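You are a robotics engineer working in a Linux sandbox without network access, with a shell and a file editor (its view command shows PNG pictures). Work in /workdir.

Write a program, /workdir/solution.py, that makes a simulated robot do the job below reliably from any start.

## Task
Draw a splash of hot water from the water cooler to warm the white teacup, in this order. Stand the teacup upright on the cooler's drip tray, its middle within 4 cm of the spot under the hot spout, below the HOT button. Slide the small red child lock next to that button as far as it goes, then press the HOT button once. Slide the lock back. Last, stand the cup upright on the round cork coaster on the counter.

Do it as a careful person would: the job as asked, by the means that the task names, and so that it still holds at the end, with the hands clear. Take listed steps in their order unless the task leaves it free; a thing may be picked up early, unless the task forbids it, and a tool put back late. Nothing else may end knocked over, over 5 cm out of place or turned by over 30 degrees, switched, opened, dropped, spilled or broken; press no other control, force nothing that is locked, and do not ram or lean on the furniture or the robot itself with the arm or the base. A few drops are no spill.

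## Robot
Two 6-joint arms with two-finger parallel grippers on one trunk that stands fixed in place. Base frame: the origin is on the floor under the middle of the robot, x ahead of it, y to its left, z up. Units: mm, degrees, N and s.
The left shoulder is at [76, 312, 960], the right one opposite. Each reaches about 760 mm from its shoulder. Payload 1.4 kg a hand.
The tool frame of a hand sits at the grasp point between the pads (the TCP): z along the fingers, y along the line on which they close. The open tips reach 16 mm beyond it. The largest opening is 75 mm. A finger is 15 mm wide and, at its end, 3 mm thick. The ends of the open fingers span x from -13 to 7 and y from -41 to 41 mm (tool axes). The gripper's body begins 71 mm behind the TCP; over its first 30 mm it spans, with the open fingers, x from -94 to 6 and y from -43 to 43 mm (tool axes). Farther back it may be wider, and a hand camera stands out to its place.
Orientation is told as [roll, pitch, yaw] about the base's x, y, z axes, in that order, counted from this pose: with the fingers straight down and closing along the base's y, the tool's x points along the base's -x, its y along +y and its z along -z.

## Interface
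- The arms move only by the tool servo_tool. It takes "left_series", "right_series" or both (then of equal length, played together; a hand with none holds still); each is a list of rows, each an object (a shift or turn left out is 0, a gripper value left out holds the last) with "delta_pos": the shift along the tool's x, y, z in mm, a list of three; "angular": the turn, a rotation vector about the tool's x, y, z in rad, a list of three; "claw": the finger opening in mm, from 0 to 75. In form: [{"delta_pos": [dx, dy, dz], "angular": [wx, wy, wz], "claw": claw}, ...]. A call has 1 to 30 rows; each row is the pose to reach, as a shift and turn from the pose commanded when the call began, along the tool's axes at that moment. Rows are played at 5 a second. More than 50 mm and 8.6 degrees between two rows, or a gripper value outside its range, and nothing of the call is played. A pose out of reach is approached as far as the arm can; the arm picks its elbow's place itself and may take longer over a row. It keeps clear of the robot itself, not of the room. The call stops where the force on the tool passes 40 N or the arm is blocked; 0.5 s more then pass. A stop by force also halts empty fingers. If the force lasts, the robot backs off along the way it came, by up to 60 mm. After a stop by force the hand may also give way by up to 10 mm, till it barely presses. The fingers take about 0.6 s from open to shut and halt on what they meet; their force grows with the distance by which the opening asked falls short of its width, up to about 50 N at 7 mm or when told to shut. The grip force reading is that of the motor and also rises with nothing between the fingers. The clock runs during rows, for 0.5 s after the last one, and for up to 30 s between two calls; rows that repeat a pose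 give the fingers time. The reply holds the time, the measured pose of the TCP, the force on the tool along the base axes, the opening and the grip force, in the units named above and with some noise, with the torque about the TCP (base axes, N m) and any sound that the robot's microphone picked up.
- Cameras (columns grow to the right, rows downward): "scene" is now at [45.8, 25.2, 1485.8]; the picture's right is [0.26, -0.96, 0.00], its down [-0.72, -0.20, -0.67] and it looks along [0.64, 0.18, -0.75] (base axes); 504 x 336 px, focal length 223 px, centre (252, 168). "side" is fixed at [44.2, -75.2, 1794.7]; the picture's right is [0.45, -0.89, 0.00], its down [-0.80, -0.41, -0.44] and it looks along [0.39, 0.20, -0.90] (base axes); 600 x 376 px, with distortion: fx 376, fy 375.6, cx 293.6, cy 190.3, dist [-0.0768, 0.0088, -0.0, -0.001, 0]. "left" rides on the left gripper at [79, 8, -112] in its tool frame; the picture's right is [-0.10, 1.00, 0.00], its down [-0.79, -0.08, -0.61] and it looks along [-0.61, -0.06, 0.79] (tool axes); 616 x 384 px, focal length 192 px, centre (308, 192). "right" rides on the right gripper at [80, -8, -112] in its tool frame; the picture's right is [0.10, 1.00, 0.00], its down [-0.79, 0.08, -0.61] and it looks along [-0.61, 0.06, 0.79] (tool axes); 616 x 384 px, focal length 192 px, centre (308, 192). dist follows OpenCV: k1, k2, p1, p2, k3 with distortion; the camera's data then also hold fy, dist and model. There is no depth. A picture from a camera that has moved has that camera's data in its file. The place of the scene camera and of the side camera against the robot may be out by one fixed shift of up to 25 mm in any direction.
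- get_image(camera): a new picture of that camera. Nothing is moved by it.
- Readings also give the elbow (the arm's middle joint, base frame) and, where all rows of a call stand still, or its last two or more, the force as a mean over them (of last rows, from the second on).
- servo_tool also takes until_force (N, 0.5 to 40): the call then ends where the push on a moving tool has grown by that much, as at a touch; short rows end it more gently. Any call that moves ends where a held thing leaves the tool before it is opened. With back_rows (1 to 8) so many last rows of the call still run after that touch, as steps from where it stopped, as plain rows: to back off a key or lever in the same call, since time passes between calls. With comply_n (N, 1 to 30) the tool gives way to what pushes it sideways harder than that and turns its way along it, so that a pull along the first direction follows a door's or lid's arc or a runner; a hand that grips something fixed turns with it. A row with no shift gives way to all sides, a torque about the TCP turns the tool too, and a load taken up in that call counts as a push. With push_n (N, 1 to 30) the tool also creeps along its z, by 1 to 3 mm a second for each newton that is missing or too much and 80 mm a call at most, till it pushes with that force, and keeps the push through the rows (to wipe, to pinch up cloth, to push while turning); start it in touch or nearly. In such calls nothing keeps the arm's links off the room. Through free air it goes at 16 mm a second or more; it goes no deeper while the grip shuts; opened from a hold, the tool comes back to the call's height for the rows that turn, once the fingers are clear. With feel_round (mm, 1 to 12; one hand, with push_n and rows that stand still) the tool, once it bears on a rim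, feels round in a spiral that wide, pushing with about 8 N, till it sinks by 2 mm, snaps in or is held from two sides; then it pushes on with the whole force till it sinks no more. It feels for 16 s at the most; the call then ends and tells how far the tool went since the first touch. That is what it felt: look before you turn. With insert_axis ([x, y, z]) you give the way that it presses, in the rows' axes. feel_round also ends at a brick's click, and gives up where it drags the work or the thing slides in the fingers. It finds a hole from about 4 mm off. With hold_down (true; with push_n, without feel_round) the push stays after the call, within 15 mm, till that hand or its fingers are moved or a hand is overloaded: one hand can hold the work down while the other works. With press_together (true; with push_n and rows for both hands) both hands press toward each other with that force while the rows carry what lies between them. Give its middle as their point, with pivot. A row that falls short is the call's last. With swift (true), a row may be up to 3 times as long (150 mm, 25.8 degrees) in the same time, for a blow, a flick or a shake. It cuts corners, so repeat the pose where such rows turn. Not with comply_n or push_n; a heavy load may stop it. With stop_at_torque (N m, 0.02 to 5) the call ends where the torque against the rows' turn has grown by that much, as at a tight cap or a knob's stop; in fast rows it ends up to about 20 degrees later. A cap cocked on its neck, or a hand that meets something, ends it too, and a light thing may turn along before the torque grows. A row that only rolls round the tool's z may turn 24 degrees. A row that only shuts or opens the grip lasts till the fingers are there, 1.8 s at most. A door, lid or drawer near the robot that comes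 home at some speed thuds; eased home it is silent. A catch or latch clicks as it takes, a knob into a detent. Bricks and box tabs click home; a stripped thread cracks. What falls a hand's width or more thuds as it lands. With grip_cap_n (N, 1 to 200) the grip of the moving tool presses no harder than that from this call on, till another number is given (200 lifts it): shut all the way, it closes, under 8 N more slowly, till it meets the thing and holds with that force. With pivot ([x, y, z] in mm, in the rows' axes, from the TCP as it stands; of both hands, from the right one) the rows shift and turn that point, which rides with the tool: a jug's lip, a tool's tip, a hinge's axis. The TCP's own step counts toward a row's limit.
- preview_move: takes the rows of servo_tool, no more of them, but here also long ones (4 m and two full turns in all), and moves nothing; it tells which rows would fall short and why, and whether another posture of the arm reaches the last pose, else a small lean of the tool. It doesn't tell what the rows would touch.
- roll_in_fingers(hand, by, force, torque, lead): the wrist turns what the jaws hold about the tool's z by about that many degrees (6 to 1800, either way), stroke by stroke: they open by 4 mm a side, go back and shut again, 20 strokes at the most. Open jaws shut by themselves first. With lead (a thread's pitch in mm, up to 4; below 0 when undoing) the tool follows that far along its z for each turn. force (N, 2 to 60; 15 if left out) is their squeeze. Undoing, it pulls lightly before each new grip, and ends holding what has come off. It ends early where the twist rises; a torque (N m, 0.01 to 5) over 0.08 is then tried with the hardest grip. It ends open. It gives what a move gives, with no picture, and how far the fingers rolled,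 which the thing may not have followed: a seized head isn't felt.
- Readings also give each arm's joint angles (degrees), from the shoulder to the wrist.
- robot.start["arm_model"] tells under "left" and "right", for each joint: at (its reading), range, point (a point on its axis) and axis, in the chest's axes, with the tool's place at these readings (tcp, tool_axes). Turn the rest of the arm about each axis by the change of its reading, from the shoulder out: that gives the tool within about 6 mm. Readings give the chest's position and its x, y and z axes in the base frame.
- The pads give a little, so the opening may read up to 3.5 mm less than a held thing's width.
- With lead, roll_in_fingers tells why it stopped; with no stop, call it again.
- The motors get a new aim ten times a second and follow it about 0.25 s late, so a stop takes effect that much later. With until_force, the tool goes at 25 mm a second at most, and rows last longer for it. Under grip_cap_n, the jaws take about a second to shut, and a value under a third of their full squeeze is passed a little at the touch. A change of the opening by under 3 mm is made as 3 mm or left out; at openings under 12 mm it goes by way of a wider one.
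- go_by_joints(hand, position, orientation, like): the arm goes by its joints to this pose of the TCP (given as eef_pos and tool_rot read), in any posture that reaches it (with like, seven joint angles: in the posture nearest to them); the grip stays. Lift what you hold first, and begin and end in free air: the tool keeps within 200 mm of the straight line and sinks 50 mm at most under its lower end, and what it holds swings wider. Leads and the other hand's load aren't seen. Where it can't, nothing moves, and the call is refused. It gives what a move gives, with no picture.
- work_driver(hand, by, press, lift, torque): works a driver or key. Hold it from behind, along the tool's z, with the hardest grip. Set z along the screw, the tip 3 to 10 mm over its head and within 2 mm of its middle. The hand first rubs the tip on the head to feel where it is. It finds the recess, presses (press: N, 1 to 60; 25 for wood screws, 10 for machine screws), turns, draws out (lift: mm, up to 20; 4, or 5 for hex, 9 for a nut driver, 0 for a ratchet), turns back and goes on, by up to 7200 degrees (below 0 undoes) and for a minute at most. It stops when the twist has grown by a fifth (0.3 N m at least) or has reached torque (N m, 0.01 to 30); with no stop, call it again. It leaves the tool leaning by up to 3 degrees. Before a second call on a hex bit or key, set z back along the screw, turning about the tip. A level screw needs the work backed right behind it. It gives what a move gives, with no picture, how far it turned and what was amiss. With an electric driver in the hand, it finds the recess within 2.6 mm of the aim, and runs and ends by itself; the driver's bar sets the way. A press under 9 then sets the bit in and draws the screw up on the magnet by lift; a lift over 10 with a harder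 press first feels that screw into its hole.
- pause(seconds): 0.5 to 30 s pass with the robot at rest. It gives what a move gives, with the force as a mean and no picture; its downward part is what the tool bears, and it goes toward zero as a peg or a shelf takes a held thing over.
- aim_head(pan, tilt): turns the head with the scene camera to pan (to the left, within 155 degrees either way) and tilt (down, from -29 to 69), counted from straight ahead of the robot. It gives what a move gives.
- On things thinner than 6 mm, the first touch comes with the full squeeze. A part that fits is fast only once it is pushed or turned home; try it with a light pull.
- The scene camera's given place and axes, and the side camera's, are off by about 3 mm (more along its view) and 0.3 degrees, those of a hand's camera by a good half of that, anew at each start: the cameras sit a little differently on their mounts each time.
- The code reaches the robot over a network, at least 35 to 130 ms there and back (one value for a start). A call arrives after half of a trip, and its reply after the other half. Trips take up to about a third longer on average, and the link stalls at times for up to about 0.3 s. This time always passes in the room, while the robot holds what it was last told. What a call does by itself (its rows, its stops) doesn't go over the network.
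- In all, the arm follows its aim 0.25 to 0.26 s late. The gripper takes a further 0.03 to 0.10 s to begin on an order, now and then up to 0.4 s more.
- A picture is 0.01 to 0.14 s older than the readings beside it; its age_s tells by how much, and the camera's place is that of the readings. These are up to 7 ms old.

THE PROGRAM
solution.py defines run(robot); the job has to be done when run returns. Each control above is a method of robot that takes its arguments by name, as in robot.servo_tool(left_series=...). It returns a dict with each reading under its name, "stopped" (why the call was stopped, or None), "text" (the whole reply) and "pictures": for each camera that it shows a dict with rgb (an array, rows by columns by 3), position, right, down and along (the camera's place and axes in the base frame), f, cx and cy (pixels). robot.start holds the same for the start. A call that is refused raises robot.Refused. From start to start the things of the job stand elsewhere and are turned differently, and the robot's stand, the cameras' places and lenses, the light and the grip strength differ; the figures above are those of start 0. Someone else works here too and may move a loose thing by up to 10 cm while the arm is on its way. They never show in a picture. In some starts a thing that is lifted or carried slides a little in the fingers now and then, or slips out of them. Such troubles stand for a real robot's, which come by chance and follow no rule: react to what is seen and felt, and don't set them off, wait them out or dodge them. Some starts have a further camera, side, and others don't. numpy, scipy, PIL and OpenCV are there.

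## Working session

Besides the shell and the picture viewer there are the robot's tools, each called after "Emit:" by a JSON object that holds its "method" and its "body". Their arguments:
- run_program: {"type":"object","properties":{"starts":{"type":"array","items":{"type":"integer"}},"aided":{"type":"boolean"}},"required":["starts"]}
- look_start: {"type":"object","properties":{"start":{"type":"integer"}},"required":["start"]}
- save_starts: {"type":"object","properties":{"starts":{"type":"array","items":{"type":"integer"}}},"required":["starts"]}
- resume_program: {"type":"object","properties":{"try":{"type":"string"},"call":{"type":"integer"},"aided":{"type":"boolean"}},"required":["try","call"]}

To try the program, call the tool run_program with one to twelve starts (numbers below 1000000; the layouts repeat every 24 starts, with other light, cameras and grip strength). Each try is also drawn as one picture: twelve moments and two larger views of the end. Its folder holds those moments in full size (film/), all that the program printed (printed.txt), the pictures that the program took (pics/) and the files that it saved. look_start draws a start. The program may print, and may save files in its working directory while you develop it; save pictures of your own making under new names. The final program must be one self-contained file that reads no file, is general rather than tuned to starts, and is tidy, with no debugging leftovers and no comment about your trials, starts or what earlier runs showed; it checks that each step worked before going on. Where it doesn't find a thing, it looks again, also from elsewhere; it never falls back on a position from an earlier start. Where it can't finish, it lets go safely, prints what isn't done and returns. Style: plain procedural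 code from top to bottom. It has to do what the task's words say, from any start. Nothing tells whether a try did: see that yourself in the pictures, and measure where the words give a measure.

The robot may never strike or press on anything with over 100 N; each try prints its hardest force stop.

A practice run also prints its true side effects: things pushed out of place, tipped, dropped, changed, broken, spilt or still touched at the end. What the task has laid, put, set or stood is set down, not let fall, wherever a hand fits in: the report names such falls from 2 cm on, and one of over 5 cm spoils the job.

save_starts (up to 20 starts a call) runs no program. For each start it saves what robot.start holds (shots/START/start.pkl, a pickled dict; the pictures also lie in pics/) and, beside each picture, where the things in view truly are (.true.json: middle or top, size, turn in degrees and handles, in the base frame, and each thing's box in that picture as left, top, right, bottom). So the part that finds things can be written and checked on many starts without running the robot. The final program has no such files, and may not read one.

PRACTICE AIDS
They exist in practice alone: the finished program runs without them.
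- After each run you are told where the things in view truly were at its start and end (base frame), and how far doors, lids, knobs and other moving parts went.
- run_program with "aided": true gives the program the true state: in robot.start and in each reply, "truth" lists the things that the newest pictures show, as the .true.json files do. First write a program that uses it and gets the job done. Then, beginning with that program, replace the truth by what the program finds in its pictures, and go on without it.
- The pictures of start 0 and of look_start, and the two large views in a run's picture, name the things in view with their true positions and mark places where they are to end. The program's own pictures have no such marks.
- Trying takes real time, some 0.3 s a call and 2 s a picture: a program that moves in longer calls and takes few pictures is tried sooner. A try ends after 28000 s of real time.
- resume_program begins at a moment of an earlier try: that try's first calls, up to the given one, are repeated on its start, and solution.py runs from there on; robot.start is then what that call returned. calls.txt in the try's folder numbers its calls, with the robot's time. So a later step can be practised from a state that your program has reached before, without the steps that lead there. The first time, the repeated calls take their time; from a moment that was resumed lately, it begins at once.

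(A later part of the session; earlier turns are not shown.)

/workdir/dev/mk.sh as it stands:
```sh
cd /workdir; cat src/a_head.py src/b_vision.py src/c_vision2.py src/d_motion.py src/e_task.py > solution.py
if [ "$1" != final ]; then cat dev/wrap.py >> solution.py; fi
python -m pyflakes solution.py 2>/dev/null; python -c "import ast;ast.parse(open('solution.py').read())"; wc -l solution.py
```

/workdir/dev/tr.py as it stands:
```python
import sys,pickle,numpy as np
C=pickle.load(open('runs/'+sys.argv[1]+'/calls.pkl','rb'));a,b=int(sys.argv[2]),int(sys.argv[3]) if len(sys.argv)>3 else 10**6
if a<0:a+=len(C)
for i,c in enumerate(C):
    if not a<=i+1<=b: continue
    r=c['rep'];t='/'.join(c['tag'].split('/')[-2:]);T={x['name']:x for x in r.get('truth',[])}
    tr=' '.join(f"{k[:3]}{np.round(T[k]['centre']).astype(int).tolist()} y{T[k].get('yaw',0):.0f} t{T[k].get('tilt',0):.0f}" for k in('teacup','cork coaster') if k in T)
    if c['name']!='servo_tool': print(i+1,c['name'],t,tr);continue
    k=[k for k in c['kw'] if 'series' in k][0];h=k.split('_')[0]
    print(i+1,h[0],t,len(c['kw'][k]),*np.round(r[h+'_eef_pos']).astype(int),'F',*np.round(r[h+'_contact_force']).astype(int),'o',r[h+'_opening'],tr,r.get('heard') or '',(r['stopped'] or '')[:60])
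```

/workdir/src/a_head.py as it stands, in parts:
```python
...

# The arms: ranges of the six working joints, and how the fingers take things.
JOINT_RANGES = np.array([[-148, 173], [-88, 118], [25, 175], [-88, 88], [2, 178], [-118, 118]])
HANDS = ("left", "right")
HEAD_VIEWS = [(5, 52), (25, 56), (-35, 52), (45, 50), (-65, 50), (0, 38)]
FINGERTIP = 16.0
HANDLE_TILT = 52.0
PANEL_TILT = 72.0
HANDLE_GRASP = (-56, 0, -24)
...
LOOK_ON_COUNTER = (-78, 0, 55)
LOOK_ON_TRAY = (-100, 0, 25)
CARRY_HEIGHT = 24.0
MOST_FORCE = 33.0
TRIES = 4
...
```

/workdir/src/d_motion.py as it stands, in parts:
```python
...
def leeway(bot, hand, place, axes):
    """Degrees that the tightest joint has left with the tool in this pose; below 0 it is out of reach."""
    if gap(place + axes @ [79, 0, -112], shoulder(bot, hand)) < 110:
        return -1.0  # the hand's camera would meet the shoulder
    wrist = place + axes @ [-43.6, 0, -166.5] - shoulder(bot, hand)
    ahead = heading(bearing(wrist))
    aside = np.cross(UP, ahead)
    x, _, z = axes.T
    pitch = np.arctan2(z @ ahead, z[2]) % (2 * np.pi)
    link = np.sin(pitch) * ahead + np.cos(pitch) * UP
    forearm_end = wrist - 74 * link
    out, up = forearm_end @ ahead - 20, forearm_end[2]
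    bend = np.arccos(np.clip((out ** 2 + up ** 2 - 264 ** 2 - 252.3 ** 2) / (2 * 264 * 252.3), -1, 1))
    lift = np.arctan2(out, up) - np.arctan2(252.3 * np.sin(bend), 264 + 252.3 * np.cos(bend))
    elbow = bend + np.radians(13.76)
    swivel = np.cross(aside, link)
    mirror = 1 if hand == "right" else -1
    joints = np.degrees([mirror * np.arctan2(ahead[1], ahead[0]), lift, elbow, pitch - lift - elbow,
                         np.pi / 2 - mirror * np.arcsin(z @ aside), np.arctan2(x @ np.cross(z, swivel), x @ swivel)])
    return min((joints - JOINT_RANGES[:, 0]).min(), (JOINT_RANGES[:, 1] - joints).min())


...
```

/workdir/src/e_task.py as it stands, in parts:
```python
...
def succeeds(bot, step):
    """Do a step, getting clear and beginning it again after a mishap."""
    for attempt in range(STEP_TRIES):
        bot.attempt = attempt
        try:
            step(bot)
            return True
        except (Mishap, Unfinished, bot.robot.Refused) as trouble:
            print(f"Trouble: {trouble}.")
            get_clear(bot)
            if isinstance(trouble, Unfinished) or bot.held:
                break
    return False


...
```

Emit:
{"method": "run_program", "body": {"starts": [152,153,154,155,156,157,158,159], "aided": true}}

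```text
start 152: the program ran to its end; ended at 366 s after 308 calls; force stops 0; side effects: none; picture: runs/025_start152/film.png
truly, at the start (base frame, mm): teacup middle [369.0, 308.0, 941.0], turned -73.0 degrees; tray under the hot spout top [585.0, -180.0, 600.0], turned -90.0 degrees; water cooler child lock middle [512.0, -115.0, 900.0], slid to -0.0 (shut 0.0, open 22.0); water cooler hot button middle [516.0, -180.0, 900.0], slid to -0.0 (shut 0.0, open 3.0); cork coaster middle [577.0, 420.0, 913.0], turned -92.0 degrees; water cooler cold button middle [516.0, -300.0, 900.0], slid to -0.0 (shut 0.0, open 3.0); dishwasher start button middle [316.0, 731.0, 815.0], slid to -0.0 (shut 0.0, open 3.0); water bill envelope middle [510.0, 663.0, 911.0], turned 20.0 degrees; end cabinet drawer middle [518.0, 429.0, 776.0], slid to 0.0 (shut 0.0, open 420.0); power bill envelope middle [540.0, 683.0, 914.0], turned -10.0 degrees; dishwasher cancel button middle [316.0, 801.0, 815.0], slid to -0.0 (shut 0.0, open 3.0); empty five-gallon jug middle [690.0, -250.0, 1242.0], turned 0.0 degrees
truly, at the end (base frame, mm): teacup middle [570.0, 419.0, 947.0], turned -167.0 degrees; tray under the hot spout top [585.0, -180.0, 600.0], turned -90.0 degrees; water cooler child lock middle [512.0, -115.0, 900.0], slid to -0.0 (shut 0.0, open 22.0); water cooler hot button middle [516.0, -180.0, 900.0], slid to -0.0 (shut 0.0, open 3.0); cork coaster middle [577.0, 420.0, 913.0], turned -92.0 degrees; dishwasher start button middle [316.0, 731.0, 815.0], slid to -0.0 (shut 0.0, open 3.0); water bill envelope middle [510.0, 663.0, 911.0], turned 20.0 degrees; power bill envelope middle [540.0, 683.0, 914.0], turned -10.0 degrees; end cabinet drawer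 middle [518.0, 429.0, 776.0], slid to 0.0 (shut 0.0, open 420.0); water cooler cold button middle [516.0, -300.0, 900.0], slid to -0.0 (shut 0.0, open 3.0)
truly, parts that move: water cooler child lock slides from 0 (shut) to 22 (open) mm: -0 at the start, -0 to 22 on the way, -0 at the end; water cooler hot button slides from 0 (shut) to 3 (open) mm: -0 at the start, -0 to 3 on the way, -0 at the end; water cooler cold button slides from 0 (shut) to 3 (open) mm: -0 at the start, -0 to -0 on the way, -0 at the end; dishwasher start button slides from 0 (shut) to 3 (open) mm: -0 at the start, -0 to -0 on the way, -0 at the end; end cabinet drawer slides from 0 (shut) to 420 (open) mm: 0 at the start, 0 to 0 on the way, 0 at the end; dishwasher cancel button slides from 0 (shut) to 3 (open) mm: -0 at the start, -0 to -0 on the way, -0 at the end; water cooler door turns from 0 (shut) to 100 (open) degrees: 0 at the start, 0 to 0 on the way, 0 at the end
Trouble: the fingers missed the cup.
Done: the cup stands on the coaster with its splash of hot water.

start 153: the program ran to its end; ended at 373 s after 321 calls; force stops 0; side effects: none; picture: runs/025_start153/film.png
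truly, at the start (base frame, mm): teacup middle [355.0, 280.0, 941.0], turned 73.0 degrees; tray under the hot spout top [585.0, -180.0, 600.0], turned -90.0 degrees; water cooler child lock middle [512.0, -115.0, 900.0], slid to -0.0 (shut 0.0, open 22.0); water cooler hot button middle [516.0, -180.0, 900.0], slid to -0.0 (shut 0.0, open 3.0); cork coaster middle [527.0, 354.0, 913.0], turned -169.0 degrees; water cooler cold button middle [516.0, -300.0, 900.0], slid to -0.0 (shut 0.0, open 3.0); water bill envelope middle [510.0, 569.0, 911.0], turned 20.0 degrees; power bill envelope middle [540.0, 589.0, 914.0], turned -10.0 degrees; dishwasher start button middle [316.0, 731.0, 815.0], slid to -0.0 (shut 0.0, open 3.0); end cabinet drawer middle [518.0, 429.0, 776.0], slid to 0.0 (shut 0.0, open 420.0); dishwasher cancel button middle [316.0, 801.0, 815.0], slid to -0.0 (shut 0.0, open 3.0); empty five-gallon jug middle [690.0, -250.0, 1242.0], turned 0.0 degrees
truly, at the end (base frame, mm): teacup middle [520.0, 356.0, 947.0], turned -172.0 degrees; tray under the hot spout top [585.0, -180.0, 600.0], turned -90.0 degrees; water cooler child lock middle [512.0, -115.0, 900.0], slid to -0.0 (shut 0.0, open 22.0); water cooler hot button middle [516.0, -180.0, 900.0], slid to -0.0 (shut 0.0, open 3.0); cork coaster middle [527.0, 354.0, 913.0], turned -169.0 degrees; dishwasher start button middle [316.0, 731.0, 815.0], slid to -0.0 (shut 0.0, open 3.0); water bill envelope middle [510.0, 569.0, 911.0], turned 20.0 degrees; power bill envelope middle [540.0, 589.0, 914.0], turned -10.0 degrees; dishwasher cancel button middle [316.0, 801.0, 815.0], slid to -0.0 (shut 0.0, open 3.0); water cooler cold button middle [516.0, -300.0, 900.0], slid to -0.0 (shut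 0.0, open 3.0); end cabinet drawer middle [518.0, 429.0, 776.0], slid to 0.0 (shut 0.0, open 420.0)
truly, parts that move: water cooler child lock slides from 0 (shut) to 22 (open) mm: -0 at the start, -0 to 22 on the way, -0 at the end; water cooler hot button slides from 0 (shut) to 3 (open) mm: -0 at the start, -0 to 3 on the way, -0 at the end; water cooler cold button slides from 0 (shut) to 3 (open) mm: -0 at the start, -0 to -0 on the way, -0 at the end; dishwasher start button slides from 0 (shut) to 3 (open) mm: -0 at the start, -0 to -0 on the way, -0 at the end; end cabinet drawer slides from 0 (shut) to 420 (open) mm: 0 at the start, 0 to 0 on the way, 0 at the end; dishwasher cancel button slides from 0 (shut) to 3 (open) mm: -0 at the start, -0 to -0 on the way, -0 at the end; water cooler door turns from 0 (shut) to 100 (open) degrees: 0 at the start, 0 to 0 on the way, 0 at the end
Done: the cup stands on the coaster with its splash of hot water.

start 154: the program ran to its end; ended at 329 s after 282 calls; force stops 0; side effects: none; picture: runs/025_start154/film.png
truly, at the start (base frame, mm): teacup middle [522.0, 270.0, 941.0], turned 12.0 degrees; tray under the hot spout top [585.0, -180.0, 600.0], turned -90.0 degrees; water cooler child lock middle [512.0, -115.0, 900.0], slid to -0.0 (shut 0.0, open 22.0); water cooler hot button middle [516.0, -180.0, 900.0], slid to -0.0 (shut 0.0, open 3.0); cork coaster middle [398.0, 471.0, 913.0], turned 15.0 degrees; water cooler cold button middle [516.0, -300.0, 900.0], slid to -0.0 (shut 0.0, open 3.0); water bill envelope middle [510.0, 633.0, 911.0], turned 20.0 degrees; dishwasher start button middle [316.0, 731.0, 815.0], slid to -0.0 (shut 0.0, open 3.0); power bill envelope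 middle [540.0, 653.0, 914.0], turned -10.0 degrees; end cabinet drawer middle [518.0, 429.0, 776.0], slid to 0.0 (shut 0.0, open 420.0); dishwasher cancel button middle [316.0, 801.0, 815.0], slid to -0.0 (shut 0.0, open 3.0); empty five-gallon jug middle [690.0, -250.0, 1242.0], turned 0.0 degrees
truly, at the end (base frame, mm): teacup middle [398.0, 467.0, 947.0], turned -157.0 degrees; tray under the hot spout top [585.0, -180.0, 600.0], turned -90.0 degrees; water cooler child lock middle [512.0, -115.0, 900.0], slid to -0.0 (shut 0.0, open 22.0); water cooler hot button middle [516.0, -180.0, 900.0], slid to -0.0 (shut 0.0, open 3.0); cork coaster middle [398.0, 471.0, 913.0], turned 15.0 degrees; dishwasher start button middle [316.0, 731.0, 815.0], slid to -0.0 (shut 0.0, open 3.0); water bill envelope middle [510.0, 633.0, 911.0], turned 20.0 degrees; power bill envelope middle [540.0, 653.0, 914.0], turned -10.0 degrees; dishwasher cancel button middle [316.0, 801.0, 815.0], slid to -0.0 (shut 0.0, open 3.0); water cooler cold button middle [516.0, -300.0, 900.0], slid to -0.0 (shut 0.0, open 3.0); end cabinet drawer middle [518.0, 429.0, 776.0], slid to 0.0 (shut 0.0, open 420.0)
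truly, parts that move: water cooler child lock slides from 0 (shut) to 22 (open) mm: -0 at the start, -0 to 22 on the way, -0 at the end; water cooler hot button slides from 0 (shut) to 3 (open) mm: -0 at the start, -0 to 3 on the way, -0 at the end; water cooler cold button slides from 0 (shut) to 3 (open) mm: -0 at the start, -0 to -0 on the way, -0 at the end; dishwasher start button slides from 0 (shut) to 3 (open) mm: -0 at the start, -0 to -0 on the way, -0 at the end; end cabinet drawer slides from 0 (shut) to 420 (open) mm: 0 at the start, 0 to 0 on the way, 0 at the end; dishwasher cancel button slides from 0 (shut) to 3 (open) mm: -0 at the start, -0 to -0 on the way, -0 at the end; water cooler door turns from 0 (shut) to 100 (open) degrees: 0 at the start, 0 to 0 on the way, 0 at the end
Done: the cup stands on the coaster with its splash of hot water.

start 155: the program ran to its end; ended at 349 s after 295 calls; force stops 0; side effects: none; picture: runs/025_start155/film.png
truly, at the start (base frame, mm): teacup middle [417.0, 390.0, 941.0], turned 13.0 degrees; tray under the hot spout top [585.0, -180.0, 600.0], turned -90.0 degrees; water cooler child lock middle [512.0, -115.0, 900.0], slid to -0.0 (shut 0.0, open 22.0); water cooler hot button middle [516.0, -180.0, 900.0], slid to -0.0 (shut 0.0, open 3.0); cork coaster middle [598.0, 512.0, 913.0], turned 84.0 degrees; water cooler cold button middle [516.0, -300.0, 900.0], slid to -0.0 (shut 0.0, open 3.0); dishwasher start button middle [316.0, 731.0, 815.0], slid to -0.0 (shut 0.0, open 3.0); water bill envelope middle [510.0, 678.0, 911.0], turned 20.0 degrees; end cabinet drawer middle [518.0, 429.0, 776.0], slid to 0.0 (shut 0.0, open 420.0); power bill envelope middle [540.0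, 698.0, 914.0], turned -10.0 degrees; dishwasher cancel button middle [316.0, 801.0, 815.0], slid to -0.0 (shut 0.0, open 3.0); empty five-gallon jug middle [690.0, -250.0, 1242.0], turned 0.0 degrees
truly, at the end (base frame, mm): teacup middle [588.0, 508.0, 947.0], turned -161.0 degrees; tray under the hot spout top [585.0, -180.0, 600.0], turned -90.0 degrees; water cooler child lock middle [512.0, -115.0, 900.0], slid to -0.0 (shut 0.0, open 22.0); water cooler hot button middle [516.0, -180.0, 900.0], slid to -0.0 (shut 0.0, open 3.0); cork coaster middle [598.0, 512.0, 913.0], turned 84.0 degrees; dishwasher start button middle [316.0, 731.0, 815.0], slid to -0.0 (shut 0.0, open 3.0); water bill envelope middle [510.0, 678.0, 911.0], turned 20.0 degrees; power bill envelope middle [540.0, 698.0, 914.0], turned -10.0 degrees; water cooler cold button middle [516.0, -300.0, 900.0], slid to -0.0 (shut 0.0, open 3.0); end cabinet drawer middle [518.0, 429.0, 776.0], slid to 0.0 (shut 0.0, open 420.0)
truly, parts that move: water cooler child lock slides from 0 (shut) to 22 (open) mm: -0 at the start, -0 to 22 on the way, -0 at the end; water cooler hot button slides from 0 (shut) to 3 (open) mm: -0 at the start, -0 to 3 on the way, -0 at the end; water cooler cold button slides from 0 (shut) to 3 (open) mm: -0 at the start, -0 to -0 on the way, -0 at the end; dishwasher start button slides from 0 (shut) to 3 (open) mm: -0 at the start, -0 to -0 on the way, -0 at the end; end cabinet drawer slides from 0 (shut) to 420 (open) mm: 0 at the start, 0 to 0 on the way, 0 at the end; dishwasher cancel button slides from 0 (shut) to 3 (open) mm: -0 at the start, -0 to -0 on the way, -0 at the end; water cooler door turns from 0 (shut) to 100 (open) degrees: 0 at the start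, 0 to 0 on the way, 0 at the end
Done: the cup stands on the coaster with its splash of hot water.

start 156: the program ran to its end; ended at 324 s after 282 calls; force stops 0; side effects: none; picture: runs/025_start156/film.png
truly, at the start (base frame, mm): teacup middle [344.0, 284.0, 941.0], turned 177.0 degrees; tray under the hot spout top [585.0, -180.0, 600.0], turned -90.0 degrees; water cooler child lock middle [512.0, -115.0, 900.0], slid to -0.0 (shut 0.0, open 22.0); water cooler hot button middle [516.0, -180.0, 900.0], slid to -0.0 (shut 0.0, open 3.0); cork coaster middle [501.0, 319.0, 913.0], turned 179.0 degrees; water cooler cold button middle [516.0, -300.0, 900.0], slid to -0.0 (shut 0.0, open 3.0); dishwasher start button middle [316.0, 731.0, 815.0], slid to -0.0 (shut 0.0, open 3.0); water bill envelope middle [558.0, 600.0, 911.0], turned 20.0 degrees; end cabinet drawer middle [518.0, 429.0, 776.0], slid to 0.0 (shut 0.0, open 420.0); power bill envelope middle [588.0, 620.0, 914.0], turned -10.0 degrees; dishwasher cancel button middle [316.0, 801.0, 815.0], slid to -0.0 (shut 0.0, open 3.0); empty five-gallon jug middle [690.0, -250.0, 1242.0], turned 0.0 degrees
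truly, at the end (base frame, mm): teacup middle [500.0, 323.0, 947.0], turned -179.0 degrees; tray under the hot spout top [585.0, -180.0, 600.0], turned -90.0 degrees; water cooler child lock middle [512.0, -115.0, 900.0], slid to -0.0 (shut 0.0, open 22.0); water cooler hot button middle [516.0, -180.0, 900.0], slid to -0.0 (shut 0.0, open 3.0); cork coaster middle [501.0, 319.0, 913.0], turned 179.0 degrees; dishwasher start button middle [316.0, 731.0, 815.0], slid to -0.0 (shut 0.0, open 3.0); water bill envelope middle [558.0, 600.0, 911.0], turned 20.0 degrees; dishwasher cancel button middle [316.0, 801.0, 815.0], slid to -0.0 (shut 0.0, open 3.0); water cooler cold button middle [516.0, -300.0, 900.0], slid to -0.0 (shut 0.0, open 3.0); power bill envelope middle [588.0, 620.0, 914.0], turned -10.0 degrees; end cabinet drawer middle [518.0, 429.0, 776.0], slid to 0.0 (shut 0.0, open 420.0)
truly, parts that move: water cooler child lock slides from 0 (shut) to 22 (open) mm: -0 at the start, -0 to 22 on the way, -0 at the end; water cooler hot button slides from 0 (shut) to 3 (open) mm: -0 at the start, -0 to 3 on the way, -0 at the end; water cooler cold button slides from 0 (shut) to 3 (open) mm: -0 at the start, -0 to -0 on the way, -0 at the end; dishwasher start button slides from 0 (shut) to 3 (open) mm: -0 at the start, -0 to -0 on the way, -0 at the end; end cabinet drawer slides from 0 (shut) to 420 (open) mm: 0 at the start, 0 to 0 on the way, 0 at the end; dishwasher cancel button slides from 0 (shut) to 3 (open) mm: -0 at the start, -0 to -0 on the way, -0 at the end; water cooler door turns from 0 (shut) to 100 (open) degrees: 0 at the start, 0 to 0 on the way, 0 at the end
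Done: the cup stands on the coaster with its splash of hot water.

start 157: the program ran to its end; ended at 375 s after 314 calls; force stops 0; side effects: none; picture: runs/025_start157/film.png
truly, at the start (base frame, mm): teacup middle [559.0, 310.0, 941.0], turned 109.0 degrees; tray under the hot spout top [585.0, -180.0, 600.0], turned -90.0 degrees; water cooler child lock middle [512.0, -115.0, 900.0], slid to -0.0 (shut 0.0, open 22.0); water cooler hot button middle [516.0, -180.0, 900.0], slid to -0.0 (shut 0.0, open 3.0); cork coaster middle [427.0, 439.0, 913.0], turned -168.0 degrees; water cooler cold button middle [516.0, -300.0, 900.0], slid to -0.0 (shut 0.0, open 3.0); dishwasher start button middle [316.0, 731.0, 815.0], slid to -0.0 (shut 0.0, open 3.0); water bill envelope middle [552.0, 600.0, 911.0], turned 20.0 degrees; end cabinet drawer middle [518.0, 429.0, 776.0], slid to 0.0 (shut 0.0, open 420.0); power bill envelope middle [582.0, 620.0, 914.0], turned -10.0 degrees; dishwasher cancel button middle [316.0, 801.0, 815.0], slid to -0.0 (shut 0.0, open 3.0); empty five-gallon jug middle [690.0, -250.0, 1242.0], turned 0.0 degrees
truly, at the end (base frame, mm): teacup middle [423.0, 429.0, 947.0], turned -153.0 degrees; tray under the hot spout top [585.0, -180.0, 600.0], turned -90.0 degrees; water cooler child lock middle [512.0, -115.0, 900.0], slid to -0.0 (shut 0.0, open 22.0); water cooler hot button middle [516.0, -180.0, 900.0], slid to -0.0 (shut 0.0, open 3.0); cork coaster middle [427.0, 439.0, 913.0], turned -168.0 degrees; dishwasher start button middle [316.0, 731.0, 815.0], slid to -0.0 (shut 0.0, open 3.0); water bill envelope middle [552.0, 600.0, 911.0], turned 20.0 degrees; dishwasher cancel button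 middle [316.0, 801.0, 815.0], slid to -0.0 (shut 0.0, open 3.0); water cooler cold button middle [516.0, -300.0, 900.0], slid to -0.0 (shut 0.0, open 3.0); power bill envelope middle [582.0, 620.0, 914.0], turned -10.0 degrees; end cabinet drawer middle [518.0, 429.0, 776.0], slid to 0.0 (shut 0.0, open 420.0)
truly, parts that move: water cooler child lock slides from 0 (shut) to 22 (open) mm: -0 at the start, -0 to 22 on the way, -0 at the end; water cooler hot button slides from 0 (shut) to 3 (open) mm: -0 at the start, -0 to 3 on the way, -0 at the end; water cooler cold button slides from 0 (shut) to 3 (open) mm: -0 at the start, -0 to -0 on the way, -0 at the end; dishwasher start button slides from 0 (shut) to 3 (open) mm: -0 at the start, -0 to -0 on the way, -0 at the end; end cabinet drawer slides from 0 (shut) to 420 (open) mm: 0 at the start, 0 to 0 on the way, 0 at the end; dishwasher cancel button slides from 0 (shut) to 3 (open) mm: -0 at the start, -0 to -0 on the way, -0 at the end; water cooler door turns from 0 (shut) to 100 (open) degrees: 0 at the start, 0 to 0 on the way, 0 at the end
Trouble: the cup does not stand as it did.
Done: the cup stands on the coaster with its splash of hot water.

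start 158: the program ran to its end; ended at 360 s after 293 calls; force stops 0; side effects: none; picture: runs/025_start158/film.png
truly, at the start (base frame, mm): teacup middle [385.0, 236.0, 941.0], turned 8.0 degrees; tray under the hot spout top [585.0, -180.0, 600.0], turned -90.0 degrees; water cooler child lock middle [512.0, -115.0, 900.0], slid to -0.0 (shut 0.0, open 22.0); water cooler hot button middle [516.0, -180.0, 900.0], slid to -0.0 (shut 0.0, open 3.0); cork coaster middle [491.0, 395.0, 913.0], turned -160.0 degrees; water cooler cold button middle [516.0, -300.0, 900.0], slid to -0.0 (shut 0.0, open 3.0); dishwasher start button middle [316.0, 731.0, 815.0], slid to -0.0 (shut 0.0, open 3.0); water bill envelope middle [554.0, 600.0, 911.0], turned 20.0 degrees; end cabinet drawer middle [518.0, 429.0, 776.0], slid to 0.0 (shut 0.0, open 420.0); power bill envelope middle [584.0, 620.0, 914.0], turned -10.0 degrees; dishwasher cancel button middle [316.0, 801.0, 815.0], slid to -0.0 (shut 0.0, open 3.0); empty five-gallon jug middle [690.0, -250.0, 1242.0], turned 0.0 degrees
truly, at the end (base frame, mm): teacup middle [485.0, 384.0, 947.0], turned -162.0 degrees; tray under the hot spout top [585.0, -180.0, 600.0], turned -90.0 degrees; water cooler child lock middle [512.0, -115.0, 900.0], slid to -0.0 (shut 0.0, open 22.0); water cooler hot button middle [516.0, -180.0, 900.0], slid to -0.0 (shut 0.0, open 3.0); cork coaster middle [491.0, 395.0, 913.0], turned -161.0 degrees; dishwasher start button middle [316.0, 731.0, 815.0], slid to -0.0 (shut 0.0, open 3.0); water bill envelope middle [554.0, 600.0, 911.0], turned 20.0 degrees; dishwasher cancel button middle [316.0, 801.0, 815.0], slid to -0.0 (shut 0.0, open 3.0); power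 bill envelope middle [584.0, 620.0, 914.0], turned -10.0 degrees; water cooler cold button middle [516.0, -300.0, 900.0], slid to -0.0 (shut 0.0, open 3.0); end cabinet drawer middle [518.0, 429.0, 776.0], slid to 0.0 (shut 0.0, open 420.0)
truly, parts that move: water cooler child lock slides from 0 (shut) to 22 (open) mm: -0 at the start, -0 to 22 on the way, -0 at the end; water cooler hot button slides from 0 (shut) to 3 (open) mm: -0 at the start, -0 to 3 on the way, -0 at the end; water cooler cold button slides from 0 (shut) to 3 (open) mm: -0 at the start, -0 to -0 on the way, -0 at the end; dishwasher start button slides from 0 (shut) to 3 (open) mm: -0 at the start, -0 to -0 on the way, -0 at the end; end cabinet drawer slides from 0 (shut) to 420 (open) mm: 0 at the start, 0 to 0 on the way, 0 at the end; dishwasher cancel button slides from 0 (shut) to 3 (open) mm: -0 at the start, -0 to -0 on the way, -0 at the end; water cooler door turns from 0 (shut) to 100 (open) degrees: 0 at the start, 0 to 0 on the way, 0 at the end
Done: the cup stands on the coaster with its splash of hot water.

start 159: the program ran to its end; ended at 346 s after 287 calls; force stops 0; side effects: none; picture: runs/025_start159/film.png
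truly, at the start (base frame, mm): teacup middle [521.0, 282.0, 941.0], turned 10.0 degrees; tray under the hot spout top [585.0, -180.0, 600.0], turned -90.0 degrees; water cooler child lock middle [512.0, -115.0, 900.0], slid to -0.0 (shut 0.0, open 22.0); water cooler hot button middle [516.0, -180.0, 900.0], slid to -0.0 (shut 0.0, open 3.0); cork coaster middle [470.0, 513.0, 913.0], turned 85.0 degrees; water cooler cold button middle [516.0, -300.0, 900.0], slid to -0.0 (shut 0.0, open 3.0); dishwasher start button middle [316.0, 731.0, 815.0], slid to -0.0 (shut 0.0, open 3.0); water bill envelope middle [510.0, 681.0, 911.0], turned 20.0 degrees; end cabinet drawer middle [518.0, 429.0, 776.0], slid to 0.0 (shut 0.0, open 420.0); power bill envelope middle [540.0, 701.0, 914.0], turned -10.0 degrees; dishwasher cancel button middle [316.0, 801.0, 815.0], slid to -0.0 (shut 0.0, open 3.0); empty five-gallon jug middle [690.0, -250.0, 1242.0], turned 0.0 degrees
truly, at the end (base frame, mm): teacup middle [464.0, 506.0, 947.0], turned -154.0 degrees; tray under the hot spout top [585.0, -180.0, 600.0], turned -90.0 degrees; water cooler child lock middle [512.0, -115.0, 900.0], slid to -0.0 (shut 0.0, open 22.0); water cooler hot button middle [516.0, -180.0, 900.0], slid to -0.0 (shut 0.0, open 3.0); cork coaster middle [470.0, 513.0, 913.0], turned 85.0 degrees; dishwasher start button middle [316.0, 731.0, 815.0], slid to -0.0 (shut 0.0, open 3.0); water bill envelope middle [510.0, 681.0, 911.0], turned 20.0 degrees; dishwasher cancel button middle [316.0, 801.0, 815.0], slid to -0.0 (shut 0.0, open 3.0); power bill envelope middle [540.0, 701.0, 914.0], turned -10.0 degrees; water cooler cold button middle [516.0, -300.0, 900.0], slid to -0.0 (shut 0.0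, open 3.0); end cabinet drawer middle [518.0, 429.0, 776.0], slid to 0.0 (shut 0.0, open 420.0)
truly, parts that move: water cooler child lock slides from 0 (shut) to 22 (open) mm: -0 at the start, -0 to 22 on the way, -0 at the end; water cooler hot button slides from 0 (shut) to 3 (open) mm: -0 at the start, -0 to 3 on the way, -0 at the end; water cooler cold button slides from 0 (shut) to 3 (open) mm: -0 at the start, -0 to -0 on the way, -0 at the end; dishwasher start button slides from 0 (shut) to 3 (open) mm: -0 at the start, -0 to -0 on the way, -0 at the end; end cabinet drawer slides from 0 (shut) to 420 (open) mm: 0 at the start, 0 to 0 on the way, 0 at the end; dishwasher cancel button slides from 0 (shut) to 3 (open) mm: -0 at the start, -0 to -0 on the way, -0 at the end; water cooler door turns from 0 (shut) to 100 (open) degrees: 0 at the start, 0 to 0 on the way, 0 at the end
Done: the cup stands on the coaster with its splash of hot water.
```

```bash
cd /workdir && python dev/an2.py '025*'; echo; python dev/tr.py 025_start152 15 50 | cut -c1-140
```

```text
025_152 tray true[-18.   2.] seen[-2.  3.] coaster true[-7. -1.] seen[ 3. -0.] tilt@release [2, 1, 1, 2] F 21 clicks 3 
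025_153 tray true[-21.  -1.] seen[-2.  3.] coaster true[-7.  2.] seen[3. 2.] tilt@release [2, 2, 2, 0, 4] F 16 clicks 3 
025_154 tray true[-14.   1.] seen[3. 3.] coaster true[ 0. -4.] seen[5. 3.] tilt@release [2, 2, 1, 2] F 15 clicks 3 
025_155 tray true[-17.  -7.] seen[-1. -1.] coaster true[-10.  -4.] seen[-2. -1.] tilt@release [0, 1, 2, 1] F 17 clicks 3 
025_156 tray true[-9. -3.] seen[1. 2.] coaster true[-1.  4.] seen[7. 4.] tilt@release [2, 2, 3, 3] F 16 clicks 3 
025_157 tray true[-13.  -4.] seen[4. 1.] coaster true[ -4. -10.] seen[ 5. -3.] tilt@release [4, 2, 2, 6] F 17 clicks 3 
025_158 tray true[-13.   1.] seen[1. 3.] coaster true[ -6. -11.] seen[ 4. -8.] tilt@release [6, 3, 3, 7] F 17 clicks 3 
025_159 tray true[-19.  -5.] seen[-4. -0.] coaster true[-6. -7.] seen[ 1. -1.] tilt@release [0, 2, 1, 3] F 20 clicks 3 

15 r park/move 3 370 -232 1048 F -4 0 -4 o 0.0 tea[369, 308, 941] y-73 t0 cor[577, 420, 913] y-92 t0  
16 r park/move 6 330 -407 1050 F 0 3 -1 o 0.0 tea[369, 308, 941] y-73 t0 cor[577, 420, 913] y-92 t0  
17 r park/move 6 216 -518 1050 F 2 2 0 o 0.0 tea[369, 308, 941] y-73 t0 cor[577, 420, 913] y-92 t0  
18 aim_head locate_cup/search_room tea[369, 308, 941] y-73 t0 cor[577, 420, 913] y-92 t0
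19 pause locate_cup/search_room tea[369, 308, 941] y-73 t0 cor[577, 420, 913] y-92 t0
20 get_image locate_cup/search_room tea[369, 308, 941] y-73 t0 cor[577, 420, 913] y-92 t0
21 l swing_toward/move 9 347 325 1059 F -2 1 0 o 74.9 tea[369, 308, 941] y-73 t0 cor[577, 420, 913] y-92 t0  
22 l close_look/move 4 354 322 1058 F -3 0 -1 o 74.9 tea[369, 308, 941] y-73 t0 cor[577, 420, 913] y-92 t0  
23 get_image inspect_cup/close_look tea[369, 308, 941] y-73 t0 cor[577, 420, 913] y-92 t0
24 l turn_cup/grip 4 355 322 1058 F -4 1 -3 o 42.2 tea[369, 308, 941] y-73 t0 cor[577, 420, 913] y-92 t0  
25 l close_look/move 4 351 357 1035 F 6 1 4 o 42.2 tea[369, 308, 941] y-73 t0 cor[577, 420, 913] y-92 t0  
26 get_image sight_before_grasp/close_look tea[369, 308, 941] y-73 t0 cor[577, 420, 913] y-92 t0
27 l turn_cup/move 3 347 359 1005 F 4 1 3 o 42.2 tea[419, 385, 941] y-66 t0 cor[577, 420, 913] y-92 t0  
28 l turn_cup/move 4 346 362 976 F 3 1 2 o 42.2 tea[423, 392, 941] y-66 t0 cor[577, 420, 913] y-92 t0  
29 l close_on_cup/grip 4 346 361 975 F 0 0 1 o 0.0 tea[423, 392, 941] y-66 t0 cor[577, 420, 913] y-92 t0  
30 l withdraw/grip 4 346 362 975 F 0 0 0 o 25.1 tea[423, 392, 941] y-66 t0 cor[577, 420, 913] y-92 t0  
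31 l withdraw/move 4 345 361 1033 F -2 -1 -4 o 25.1 tea[423, 392, 941] y-66 t0 cor[577, 420, 913] y-92 t0  
32 l park/move 3 346 362 1051 F 4 2 3 o 25.1 tea[423, 392, 941] y-66 t0 cor[577, 420, 913] y-92 t0  
33 l park/move 8 215 519 1049 F -2 -2 -3 o 25.1 tea[423, 392, 941] y-66 t0 cor[577, 420, 913] y-92 t0  
34 r withdraw/grip 4 216 -519 1049 F 0 2 -1 o 25.1 tea[423, 392, 941] y-66 t0 cor[577, 420, 913] y-92 t0  
35 r park/move 1 215 -520 1048 F -2 2 -4 o 25.1 tea[423, 392, 941] y-66 t0 cor[577, 420, 913] y-92 t0  
36 l park/move 1 216 523 1051 F -3 -3 -6 o 25.1 tea[423, 392, 941] y-66 t0 cor[577, 420, 913] y-92 t0  
37 r park/move 1 214 -522 1049 F 0 1 -3 o 25.1 tea[423, 392, 941] y-66 t0 cor[577, 420, 913] y-92 t0  
38 aim_head locate_cup/search_room tea[423, 392, 941] y-66 t0 cor[577, 420, 913] y-92 t0
39 pause locate_cup/search_room tea[423, 392, 941] y-66 t0 cor[577, 420, 913] y-92 t0
40 get_image locate_cup/search_room tea[423, 392, 941] y-66 t0 cor[577, 420, 913] y-92 t0
41 l close_look/move 8 396 408 1059 F -8 0 -6 o 25.1 tea[423, 392, 941] y-66 t0 cor[577, 420, 913] y-92 t0  
42 get_image inspect_cup/close_look tea[423, 392, 941] y-66 t0 cor[577, 420, 913] y-92 t0
43 l turn_cup/grip 4 396 408 1060 F -4 -1 -3 o 42.2 tea[423, 392, 941] y-66 t0 cor[577, 420, 913] y-92 t0  
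44 l close_look/move 3 399 441 1033 F 1 2 0 o 42.2 tea[423, 392, 941] y-66 t0 cor[577, 420, 913] y-92 t0  
45 get_image sight_before_grasp/close_look tea[423, 392, 941] y-66 t0 cor[577, 420, 913] y-92 t0
46 l turn_cup/move 2 393 445 1003 F 1 -1 -2 o 42.2 tea[423, 392, 941] y-66 t0 cor[577, 420, 913] y-92 t0  
47 l turn_cup/move 3 394 446 979 F 0 0 0 o 42.2 tea[423, 392, 941] y-66 t0 cor[577, 420, 913] y-92 t0  
48 l turn_cup/move 1 395 446 978 F -3 -1 -2 o 42.2 tea[423, 392, 941] y-66 t0 cor[577, 420, 913] y-92 t0  
49 l turn_cup/move 1 395 446 976 F 0 0 1 o 42.2 tea[423, 392, 941] y-66 t0 cor[577, 420, 913] y-92 t0  
50 l close_on_cup/grip 4 395 446 975 F 0 1 2 o 4.6 tea[426, 395, 942] y-62 t2 cor[577, 420, 913] y-92 t0  
```

```bash
cd /workdir && python dev/tr.py 025_start157 1 400 | grep get_image | cut -c1-140
```

```text
7 get_image measure_cooler/search_room tea[559, 310, 941] y109 t0 cor[427, 439, 913] y-168 t0
13 get_image _run_code/measure_cooler tea[559, 310, 941] y109 t0 cor[427, 439, 913] y-168 t0
20 get_image locate_cup/search_room tea[559, 310, 941] y109 t0 cor[427, 439, 913] y-168 t0
23 get_image inspect_cup/close_look tea[559, 310, 941] y109 t0 cor[427, 439, 913] y-168 t0
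25 get_image inspect_cup/close_look tea[559, 310, 941] y109 t0 cor[427, 439, 913] y-168 t0
28 get_image sight_before_grasp/close_look tea[464, 277, 941] y107 t0 cor[427, 439, 913] y-168 t0
31 get_image sight_before_grasp/close_look tea[464, 277, 941] y107 t0 cor[427, 439, 913] y-168 t0
42 get_image locate_cup/search_room tea[464, 277, 941] y107 t0 cor[427, 439, 913] y-168 t0
45 get_image inspect_cup/close_look tea[464, 277, 941] y107 t0 cor[427, 439, 913] y-168 t0
47 get_image inspect_cup/close_look tea[464, 277, 941] y107 t0 cor[427, 439, 913] y-168 t0
50 get_image sight_before_grasp/close_look tea[464, 277, 941] y107 t0 cor[427, 439, 913] y-168 t0
71 get_image inspect_cup/close_look tea[388, 275, 941] y-120 t0 cor[427, 439, 913] y-168 t0
79 get_image sight_before_grasp/close_look tea[388, 275, 941] y-120 t0 cor[427, 439, 913] y-168 t0
91 get_image leave_cup/swing_allowance tea[468, -181, 673] y-179 t2 cor[427, 439, 913] y-168 t0
93 get_image leave_cup/swing_allowance tea[485, -179, 658] y-180 t2 cor[427, 439, 913] y-168 t0
95 get_image leave_cup/swing_allowance tea[567, -182, 658] y-179 t2 cor[427, 439, 913] y-168 t0
112 get_image cup_to_tray/close_look tea[572, -184, 631] y-179 t0 cor[427, 439, 913] y-168 t0
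119 get_image slide_lock/look_at_panel tea[572, -184, 631] y-179 t0 cor[427, 439, 913] y-168 t0
152 get_image slide_lock/look_at_panel tea[572, -184, 631] y-179 t0 cor[427, 439, 913] y-168 t0
155 get_image press_hot/look_at_panel tea[572, -184, 631] y-179 t0 cor[427, 439, 913] y-168 t0
170 get_image slide_lock/look_at_panel tea[572, -184, 631] y-179 t0 cor[427, 439, 913] y-168 t0
205 get_image slide_lock/look_at_panel tea[572, -184, 631] y-179 t0 cor[427, 439, 913] y-168 t0
212 get_image locate_coaster/search_room tea[572, -184, 631] y-179 t0 cor[427, 439, 913] y-168 t0
221 get_image sight_before_grasp/close_look tea[572, -184, 631] y-179 t0 cor[427, 439, 913] y-168 t0
234 get_image leave_cup/swing_allowance tea[390, -173, 973] y-178 t2 cor[427, 439, 913] y-168 t0
236 get_image leave_cup/swing_allowance tea[392, 190, 970] y-134 t3 cor[427, 439, 913] y-168 t0
238 get_image leave_cup/swing_allowance tea[384, 284, 957] y-133 t3 cor[427, 439, 913] y-168 t0
263 get_image measure_coaster/close_look tea[383, 280, 941] y-133 t0 cor[427, 439, 913] y-168 t0
265 get_image measure_coaster/close_look tea[383, 280, 941] y-133 t0 cor[427, 439, 913] y-168 t0
271 get_image locate_cup/search_room tea[383, 280, 941] y-133 t0 cor[427, 439, 913] y-168 t0
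274 get_image inspect_cup/close_look tea[383, 280, 941] y-133 t0 cor[427, 439, 913] y-168 t0
276 get_image inspect_cup/close_look tea[383, 280, 941] y-133 t0 cor[427, 439, 913] y-168 t0
279 get_image sight_before_grasp/close_look tea[383, 280, 941] y-133 t0 cor[427, 439, 913] y-168 t0
287 get_image leave_cup/swing_allowance tea[376, 270, 962] y-135 t5 cor[427, 439, 913] y-168 t0
289 get_image leave_cup/swing_allowance tea[398, 345, 975] y-153 t4 cor[427, 439, 913] y-168 t0
291 get_image leave_cup/swing_allowance tea[409, 425, 965] y-153 t5 cor[427, 439, 913] y-168 t0
312 get_image cup_to_coaster/close_look tea[423, 429, 947] y-153 t0 cor[427, 439, 913] y-168 t0
```

```bash
cd /workdir && python - <<'E'
def sub(p,pairs):
    s=open(p).read()
    for a,b in pairs:
        assert s.count(a)==1,(p,a,s.count(a))
        s=s.replace(a,b)
    open(p,'w').write(s)
sub('src/a_head.py',[('''# The arms: ranges of the six working joints, and how the fingers take things.
JOINT_RANGES = np.array([[-148, 173], [-88, 118], [25, 175], [-88, 88], [2, 178], [-118, 118]])
HANDS = ("left", "right")
HEAD_VIEWS = [(5, 52), (25, 56), (-35, 52), (45, 50), (-65, 50), (0, 38)]
FINGERTIP = 16.0
HANDLE_TILT = 52.0
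''','''# The robot: ranges of the six working joints, lengths of the links, and places in the tool's frame.
HANDS = ("left", "right")
JOINT_RANGES = np.array([[-148, 173], [-88, 118], [25, 175], [-88, 88], [2, 178], [-118, 118]])
UPPER_ARM, FOREARM, WRIST_LINK = 264.0, 252.3, 74.0
ELBOW_KINK = 13.76
WRIST = (-43.6, 0, -166.5)
HAND_CAMERA = (79, 0, -112)
FINGERTIP = 16.0
HEAD_VIEWS = [(5, 52), (25, 56), (-35, 52), (45, 50), (-65, 50), (0, 38)]

# How the fingers are tilted, and where they are from the middle of the cup's rim: x away from the handle, z up.
HANDLE_TILT = 52.0
'''),('''LOOK_ON_TRAY = (-100, 0, 25)
CARRY_HEIGHT''','''LOOK_ON_TRAY = (-100, 0, 25)

CARRY_HEIGHT''')])
sub('src/d_motion.py',[('axes @ [79, 0, -112]','axes @ HAND_CAMERA'),('axes @ [-43.6, 0, -166.5]','axes @ WRIST'),
('wrist - 74 * link','wrist - WRIST_LINK * link'),
('''    bend = np.arccos(np.clip((out ** 2 + up ** 2 - 264 ** 2 - 252.3 ** 2) / (2 * 264 * 252.3), -1, 1))
    lift = np.arctan2(out, up) - np.arctan2(252.3 * np.sin(bend), 264 + 252.3 * np.cos(bend))
    elbow = bend + np.radians(13.76)
''','''    bend = np.arccos(np.clip((out ** 2 + up ** 2 - UPPER_ARM ** 2 - FOREARM ** 2) / (2 * UPPER_ARM * FOREARM), -1, 1))
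    lift = np.arctan2(out, up) - np.arctan2(FOREARM * np.sin(bend), UPPER_ARM + FOREARM * np.cos(bend))
    elbow = bend + np.radians(ELBOW_KINK)
''')])
sub('src/e_task.py',[('except (Mishap, Unfinished, bot.robot.Refused) as trouble:','except (Mishap, Unfinished, ValueError, bot.robot.Refused) as trouble:')])
E
sh dev/mk.sh final; awk 'length>120{print FILENAME": "FNR": "length}' solution.py; python - <<'E'
import ast,re
s=open('/workdir/solution.py').read();t=ast.parse(s)
names=[n.name for n in t.body if isinstance(n,(ast.FunctionDef,ast.ClassDef))]+[x.id for n in t.body if isinstance(n,ast.Assign) for tt in n.targets for x in ast.walk(tt) if isinstance(x,ast.Name)]
print('unused',[n for n in names if len(re.findall(r'\b'+n+r'\b',s))<2])
print('dups',[n for n in set(names) if names.count(n)>1])
print(re.findall(r'open\(|pickle|truth|print\(.*',s))
import importlib.util
sp=importlib.util.spec_from_file_location('s','/workdir/solution.py');m=importlib.util.module_from_spec(sp);sp.loader.exec_module(m);print('imports ok')
E
sed -n 1,70p solution.py; grep -n -B3 -A1 '^# -----' solution.py | cut -c1-60
```

```text
1072 solution.py
unused []
dups []
['print(f"Trouble while withdrawing: {trouble}.")', 'print(f"Trouble: {trouble}.")', 'print("Not done:", "; ".join(to_do.values()))', 'print("Done: the cup stands on the coaster with its splash of hot water.")']
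imports ok
"""Warm the white teacup with a splash of hot water from the water cooler.

Lengths are in mm, angles in degrees, places in the robot's base frame. A hand
truly lies a little off its readings, so each hand measures what it is about to
touch with its own camera, and contact is felt by the hand ceasing to follow.
"""
from itertools import product
from types import SimpleNamespace

import cv2
import numpy as np
from scipy.ndimage import distance_transform_edt, gaussian_filter1d, map_coordinates
from scipy.optimize import least_squares
from scipy.spatial.transform import Rotation

UP = np.array([0.0, 0.0, 1.0])
FINGERS_DOWN = np.diag([-1.0, 1.0, -1.0])
HEADINGS = np.arange(-180, 180, 3.0)
WORKTOP_HEIGHT = 910.0

# Columns: brightness, yellowness and redness, scaled so that 1 is a clear difference.
CONTRAST = np.array([[1, 1, 1], [1, 1, -1], [1, -2, 0]]) / [0.35, 0.05, 0.04]

# Round things are outlines of (depth below the top, radius).
CUP = [(0, 42.5), (1, 43), (6, 42.6), (12, 42), (19, 41), (26, 39.7), (32, 38),
       (37, 36.2), (42, 33.6), (47, 30.2), (52, 25.8), (62, 20)]
CUP_HANDLE = [(6, 44), (5, 51), (8, 59), (14, 64), (19, 65), (24, 64), (31, 59), (36, 51), (41, 44), (44, 34)]
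COASTER = [(0, 44.5)]
CUP_HEIGHT = 62.0
CUP_TOE = np.array([20.0, 0, -CUP_HEIGHT])
COASTER_HEIGHT = 6.0

# The cooler's parts, from the middle of the HOT button's face: x inward, y left, z up.
HOT = np.array([3.0, 0, 0])
COLD = np.array([3.0, -120, 0])
LOCK = np.array([0.5, 65, 0])
LOCK_TRAVEL = 22.0
UNDER_SPOUT = np.array([72.0, 0, -300])
GRILLE = np.array([[17.0, 53, -300], [132, 53, -300], [132, -173, -300], [17, -173, -300]])

# The robot: ranges of the six working joints, lengths of the links, and places in the tool's frame.
HANDS = ("left", "right")
JOINT_RANGES = np.array([[-148, 173], [-88, 118], [25, 175], [-88, 88], [2, 178], [-118, 118]])
UPPER_ARM, FOREARM, WRIST_LINK = 264.0, 252.3, 74.0
ELBOW_KINK = 13.76
WRIST = (-43.6, 0, -166.5)
HAND_CAMERA = (79, 0, -112)
FINGERTIP = 16.0
HEAD_VIEWS = [(5, 52), (25, 56), (-35, 52), (45, 50), (-65, 50), (0, 38)]

# How the fingers are tilted, and where they are from the middle of the cup's rim: x away from the handle, z up.
HANDLE_TILT = 52.0
PANEL_TILT = 72.0
HANDLE_GRASP = (-56, 0, -24)
BEFORE_HANDLE = (-70, 0, -20)
LOOK_ON_COUNTER = (-78, 0, 55)
LOOK_ON_TRAY = (-100, 0, 25)

CARRY_HEIGHT = 24.0
MOST_FORCE = 33.0
TRIES = 4
STEP_TRIES = 6


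class Mishap(Exception):
    """A step did not work, but may on another try."""


class Unfinished(Exception):
    """A step did not work and cannot be put right."""
70-    """A step did not work and cannot be put right."""
71-
72-
73:# -------------------------------------------------------
74-
--
112-    return centre + np.stack(np.meshgrid(span, span, hei
113-
114-
115:# ------------------------------------------------------
116-
--
428-    return SimpleNamespace(coaster=coaster.top, places=p
429-
430-
431:# ------------------------------------------------------
432-
--
573-            move(bot, hand, base + 290 * heading(between
574-
575-
576:# ------------------------------------------------------
577-
--
698-    return bot.hot + yawed(bot.facing) @ offset
699-
700-
701:# ------------------------------------------------------
702-
--
938-    park(bot, hand)
939-
940-
941:# ------------------------------------------------------
942-
--
1004-        raise Mishap("the HOT button did not click")
1005-
1006-
1007:# -----------------------------------------------------
1008-
```

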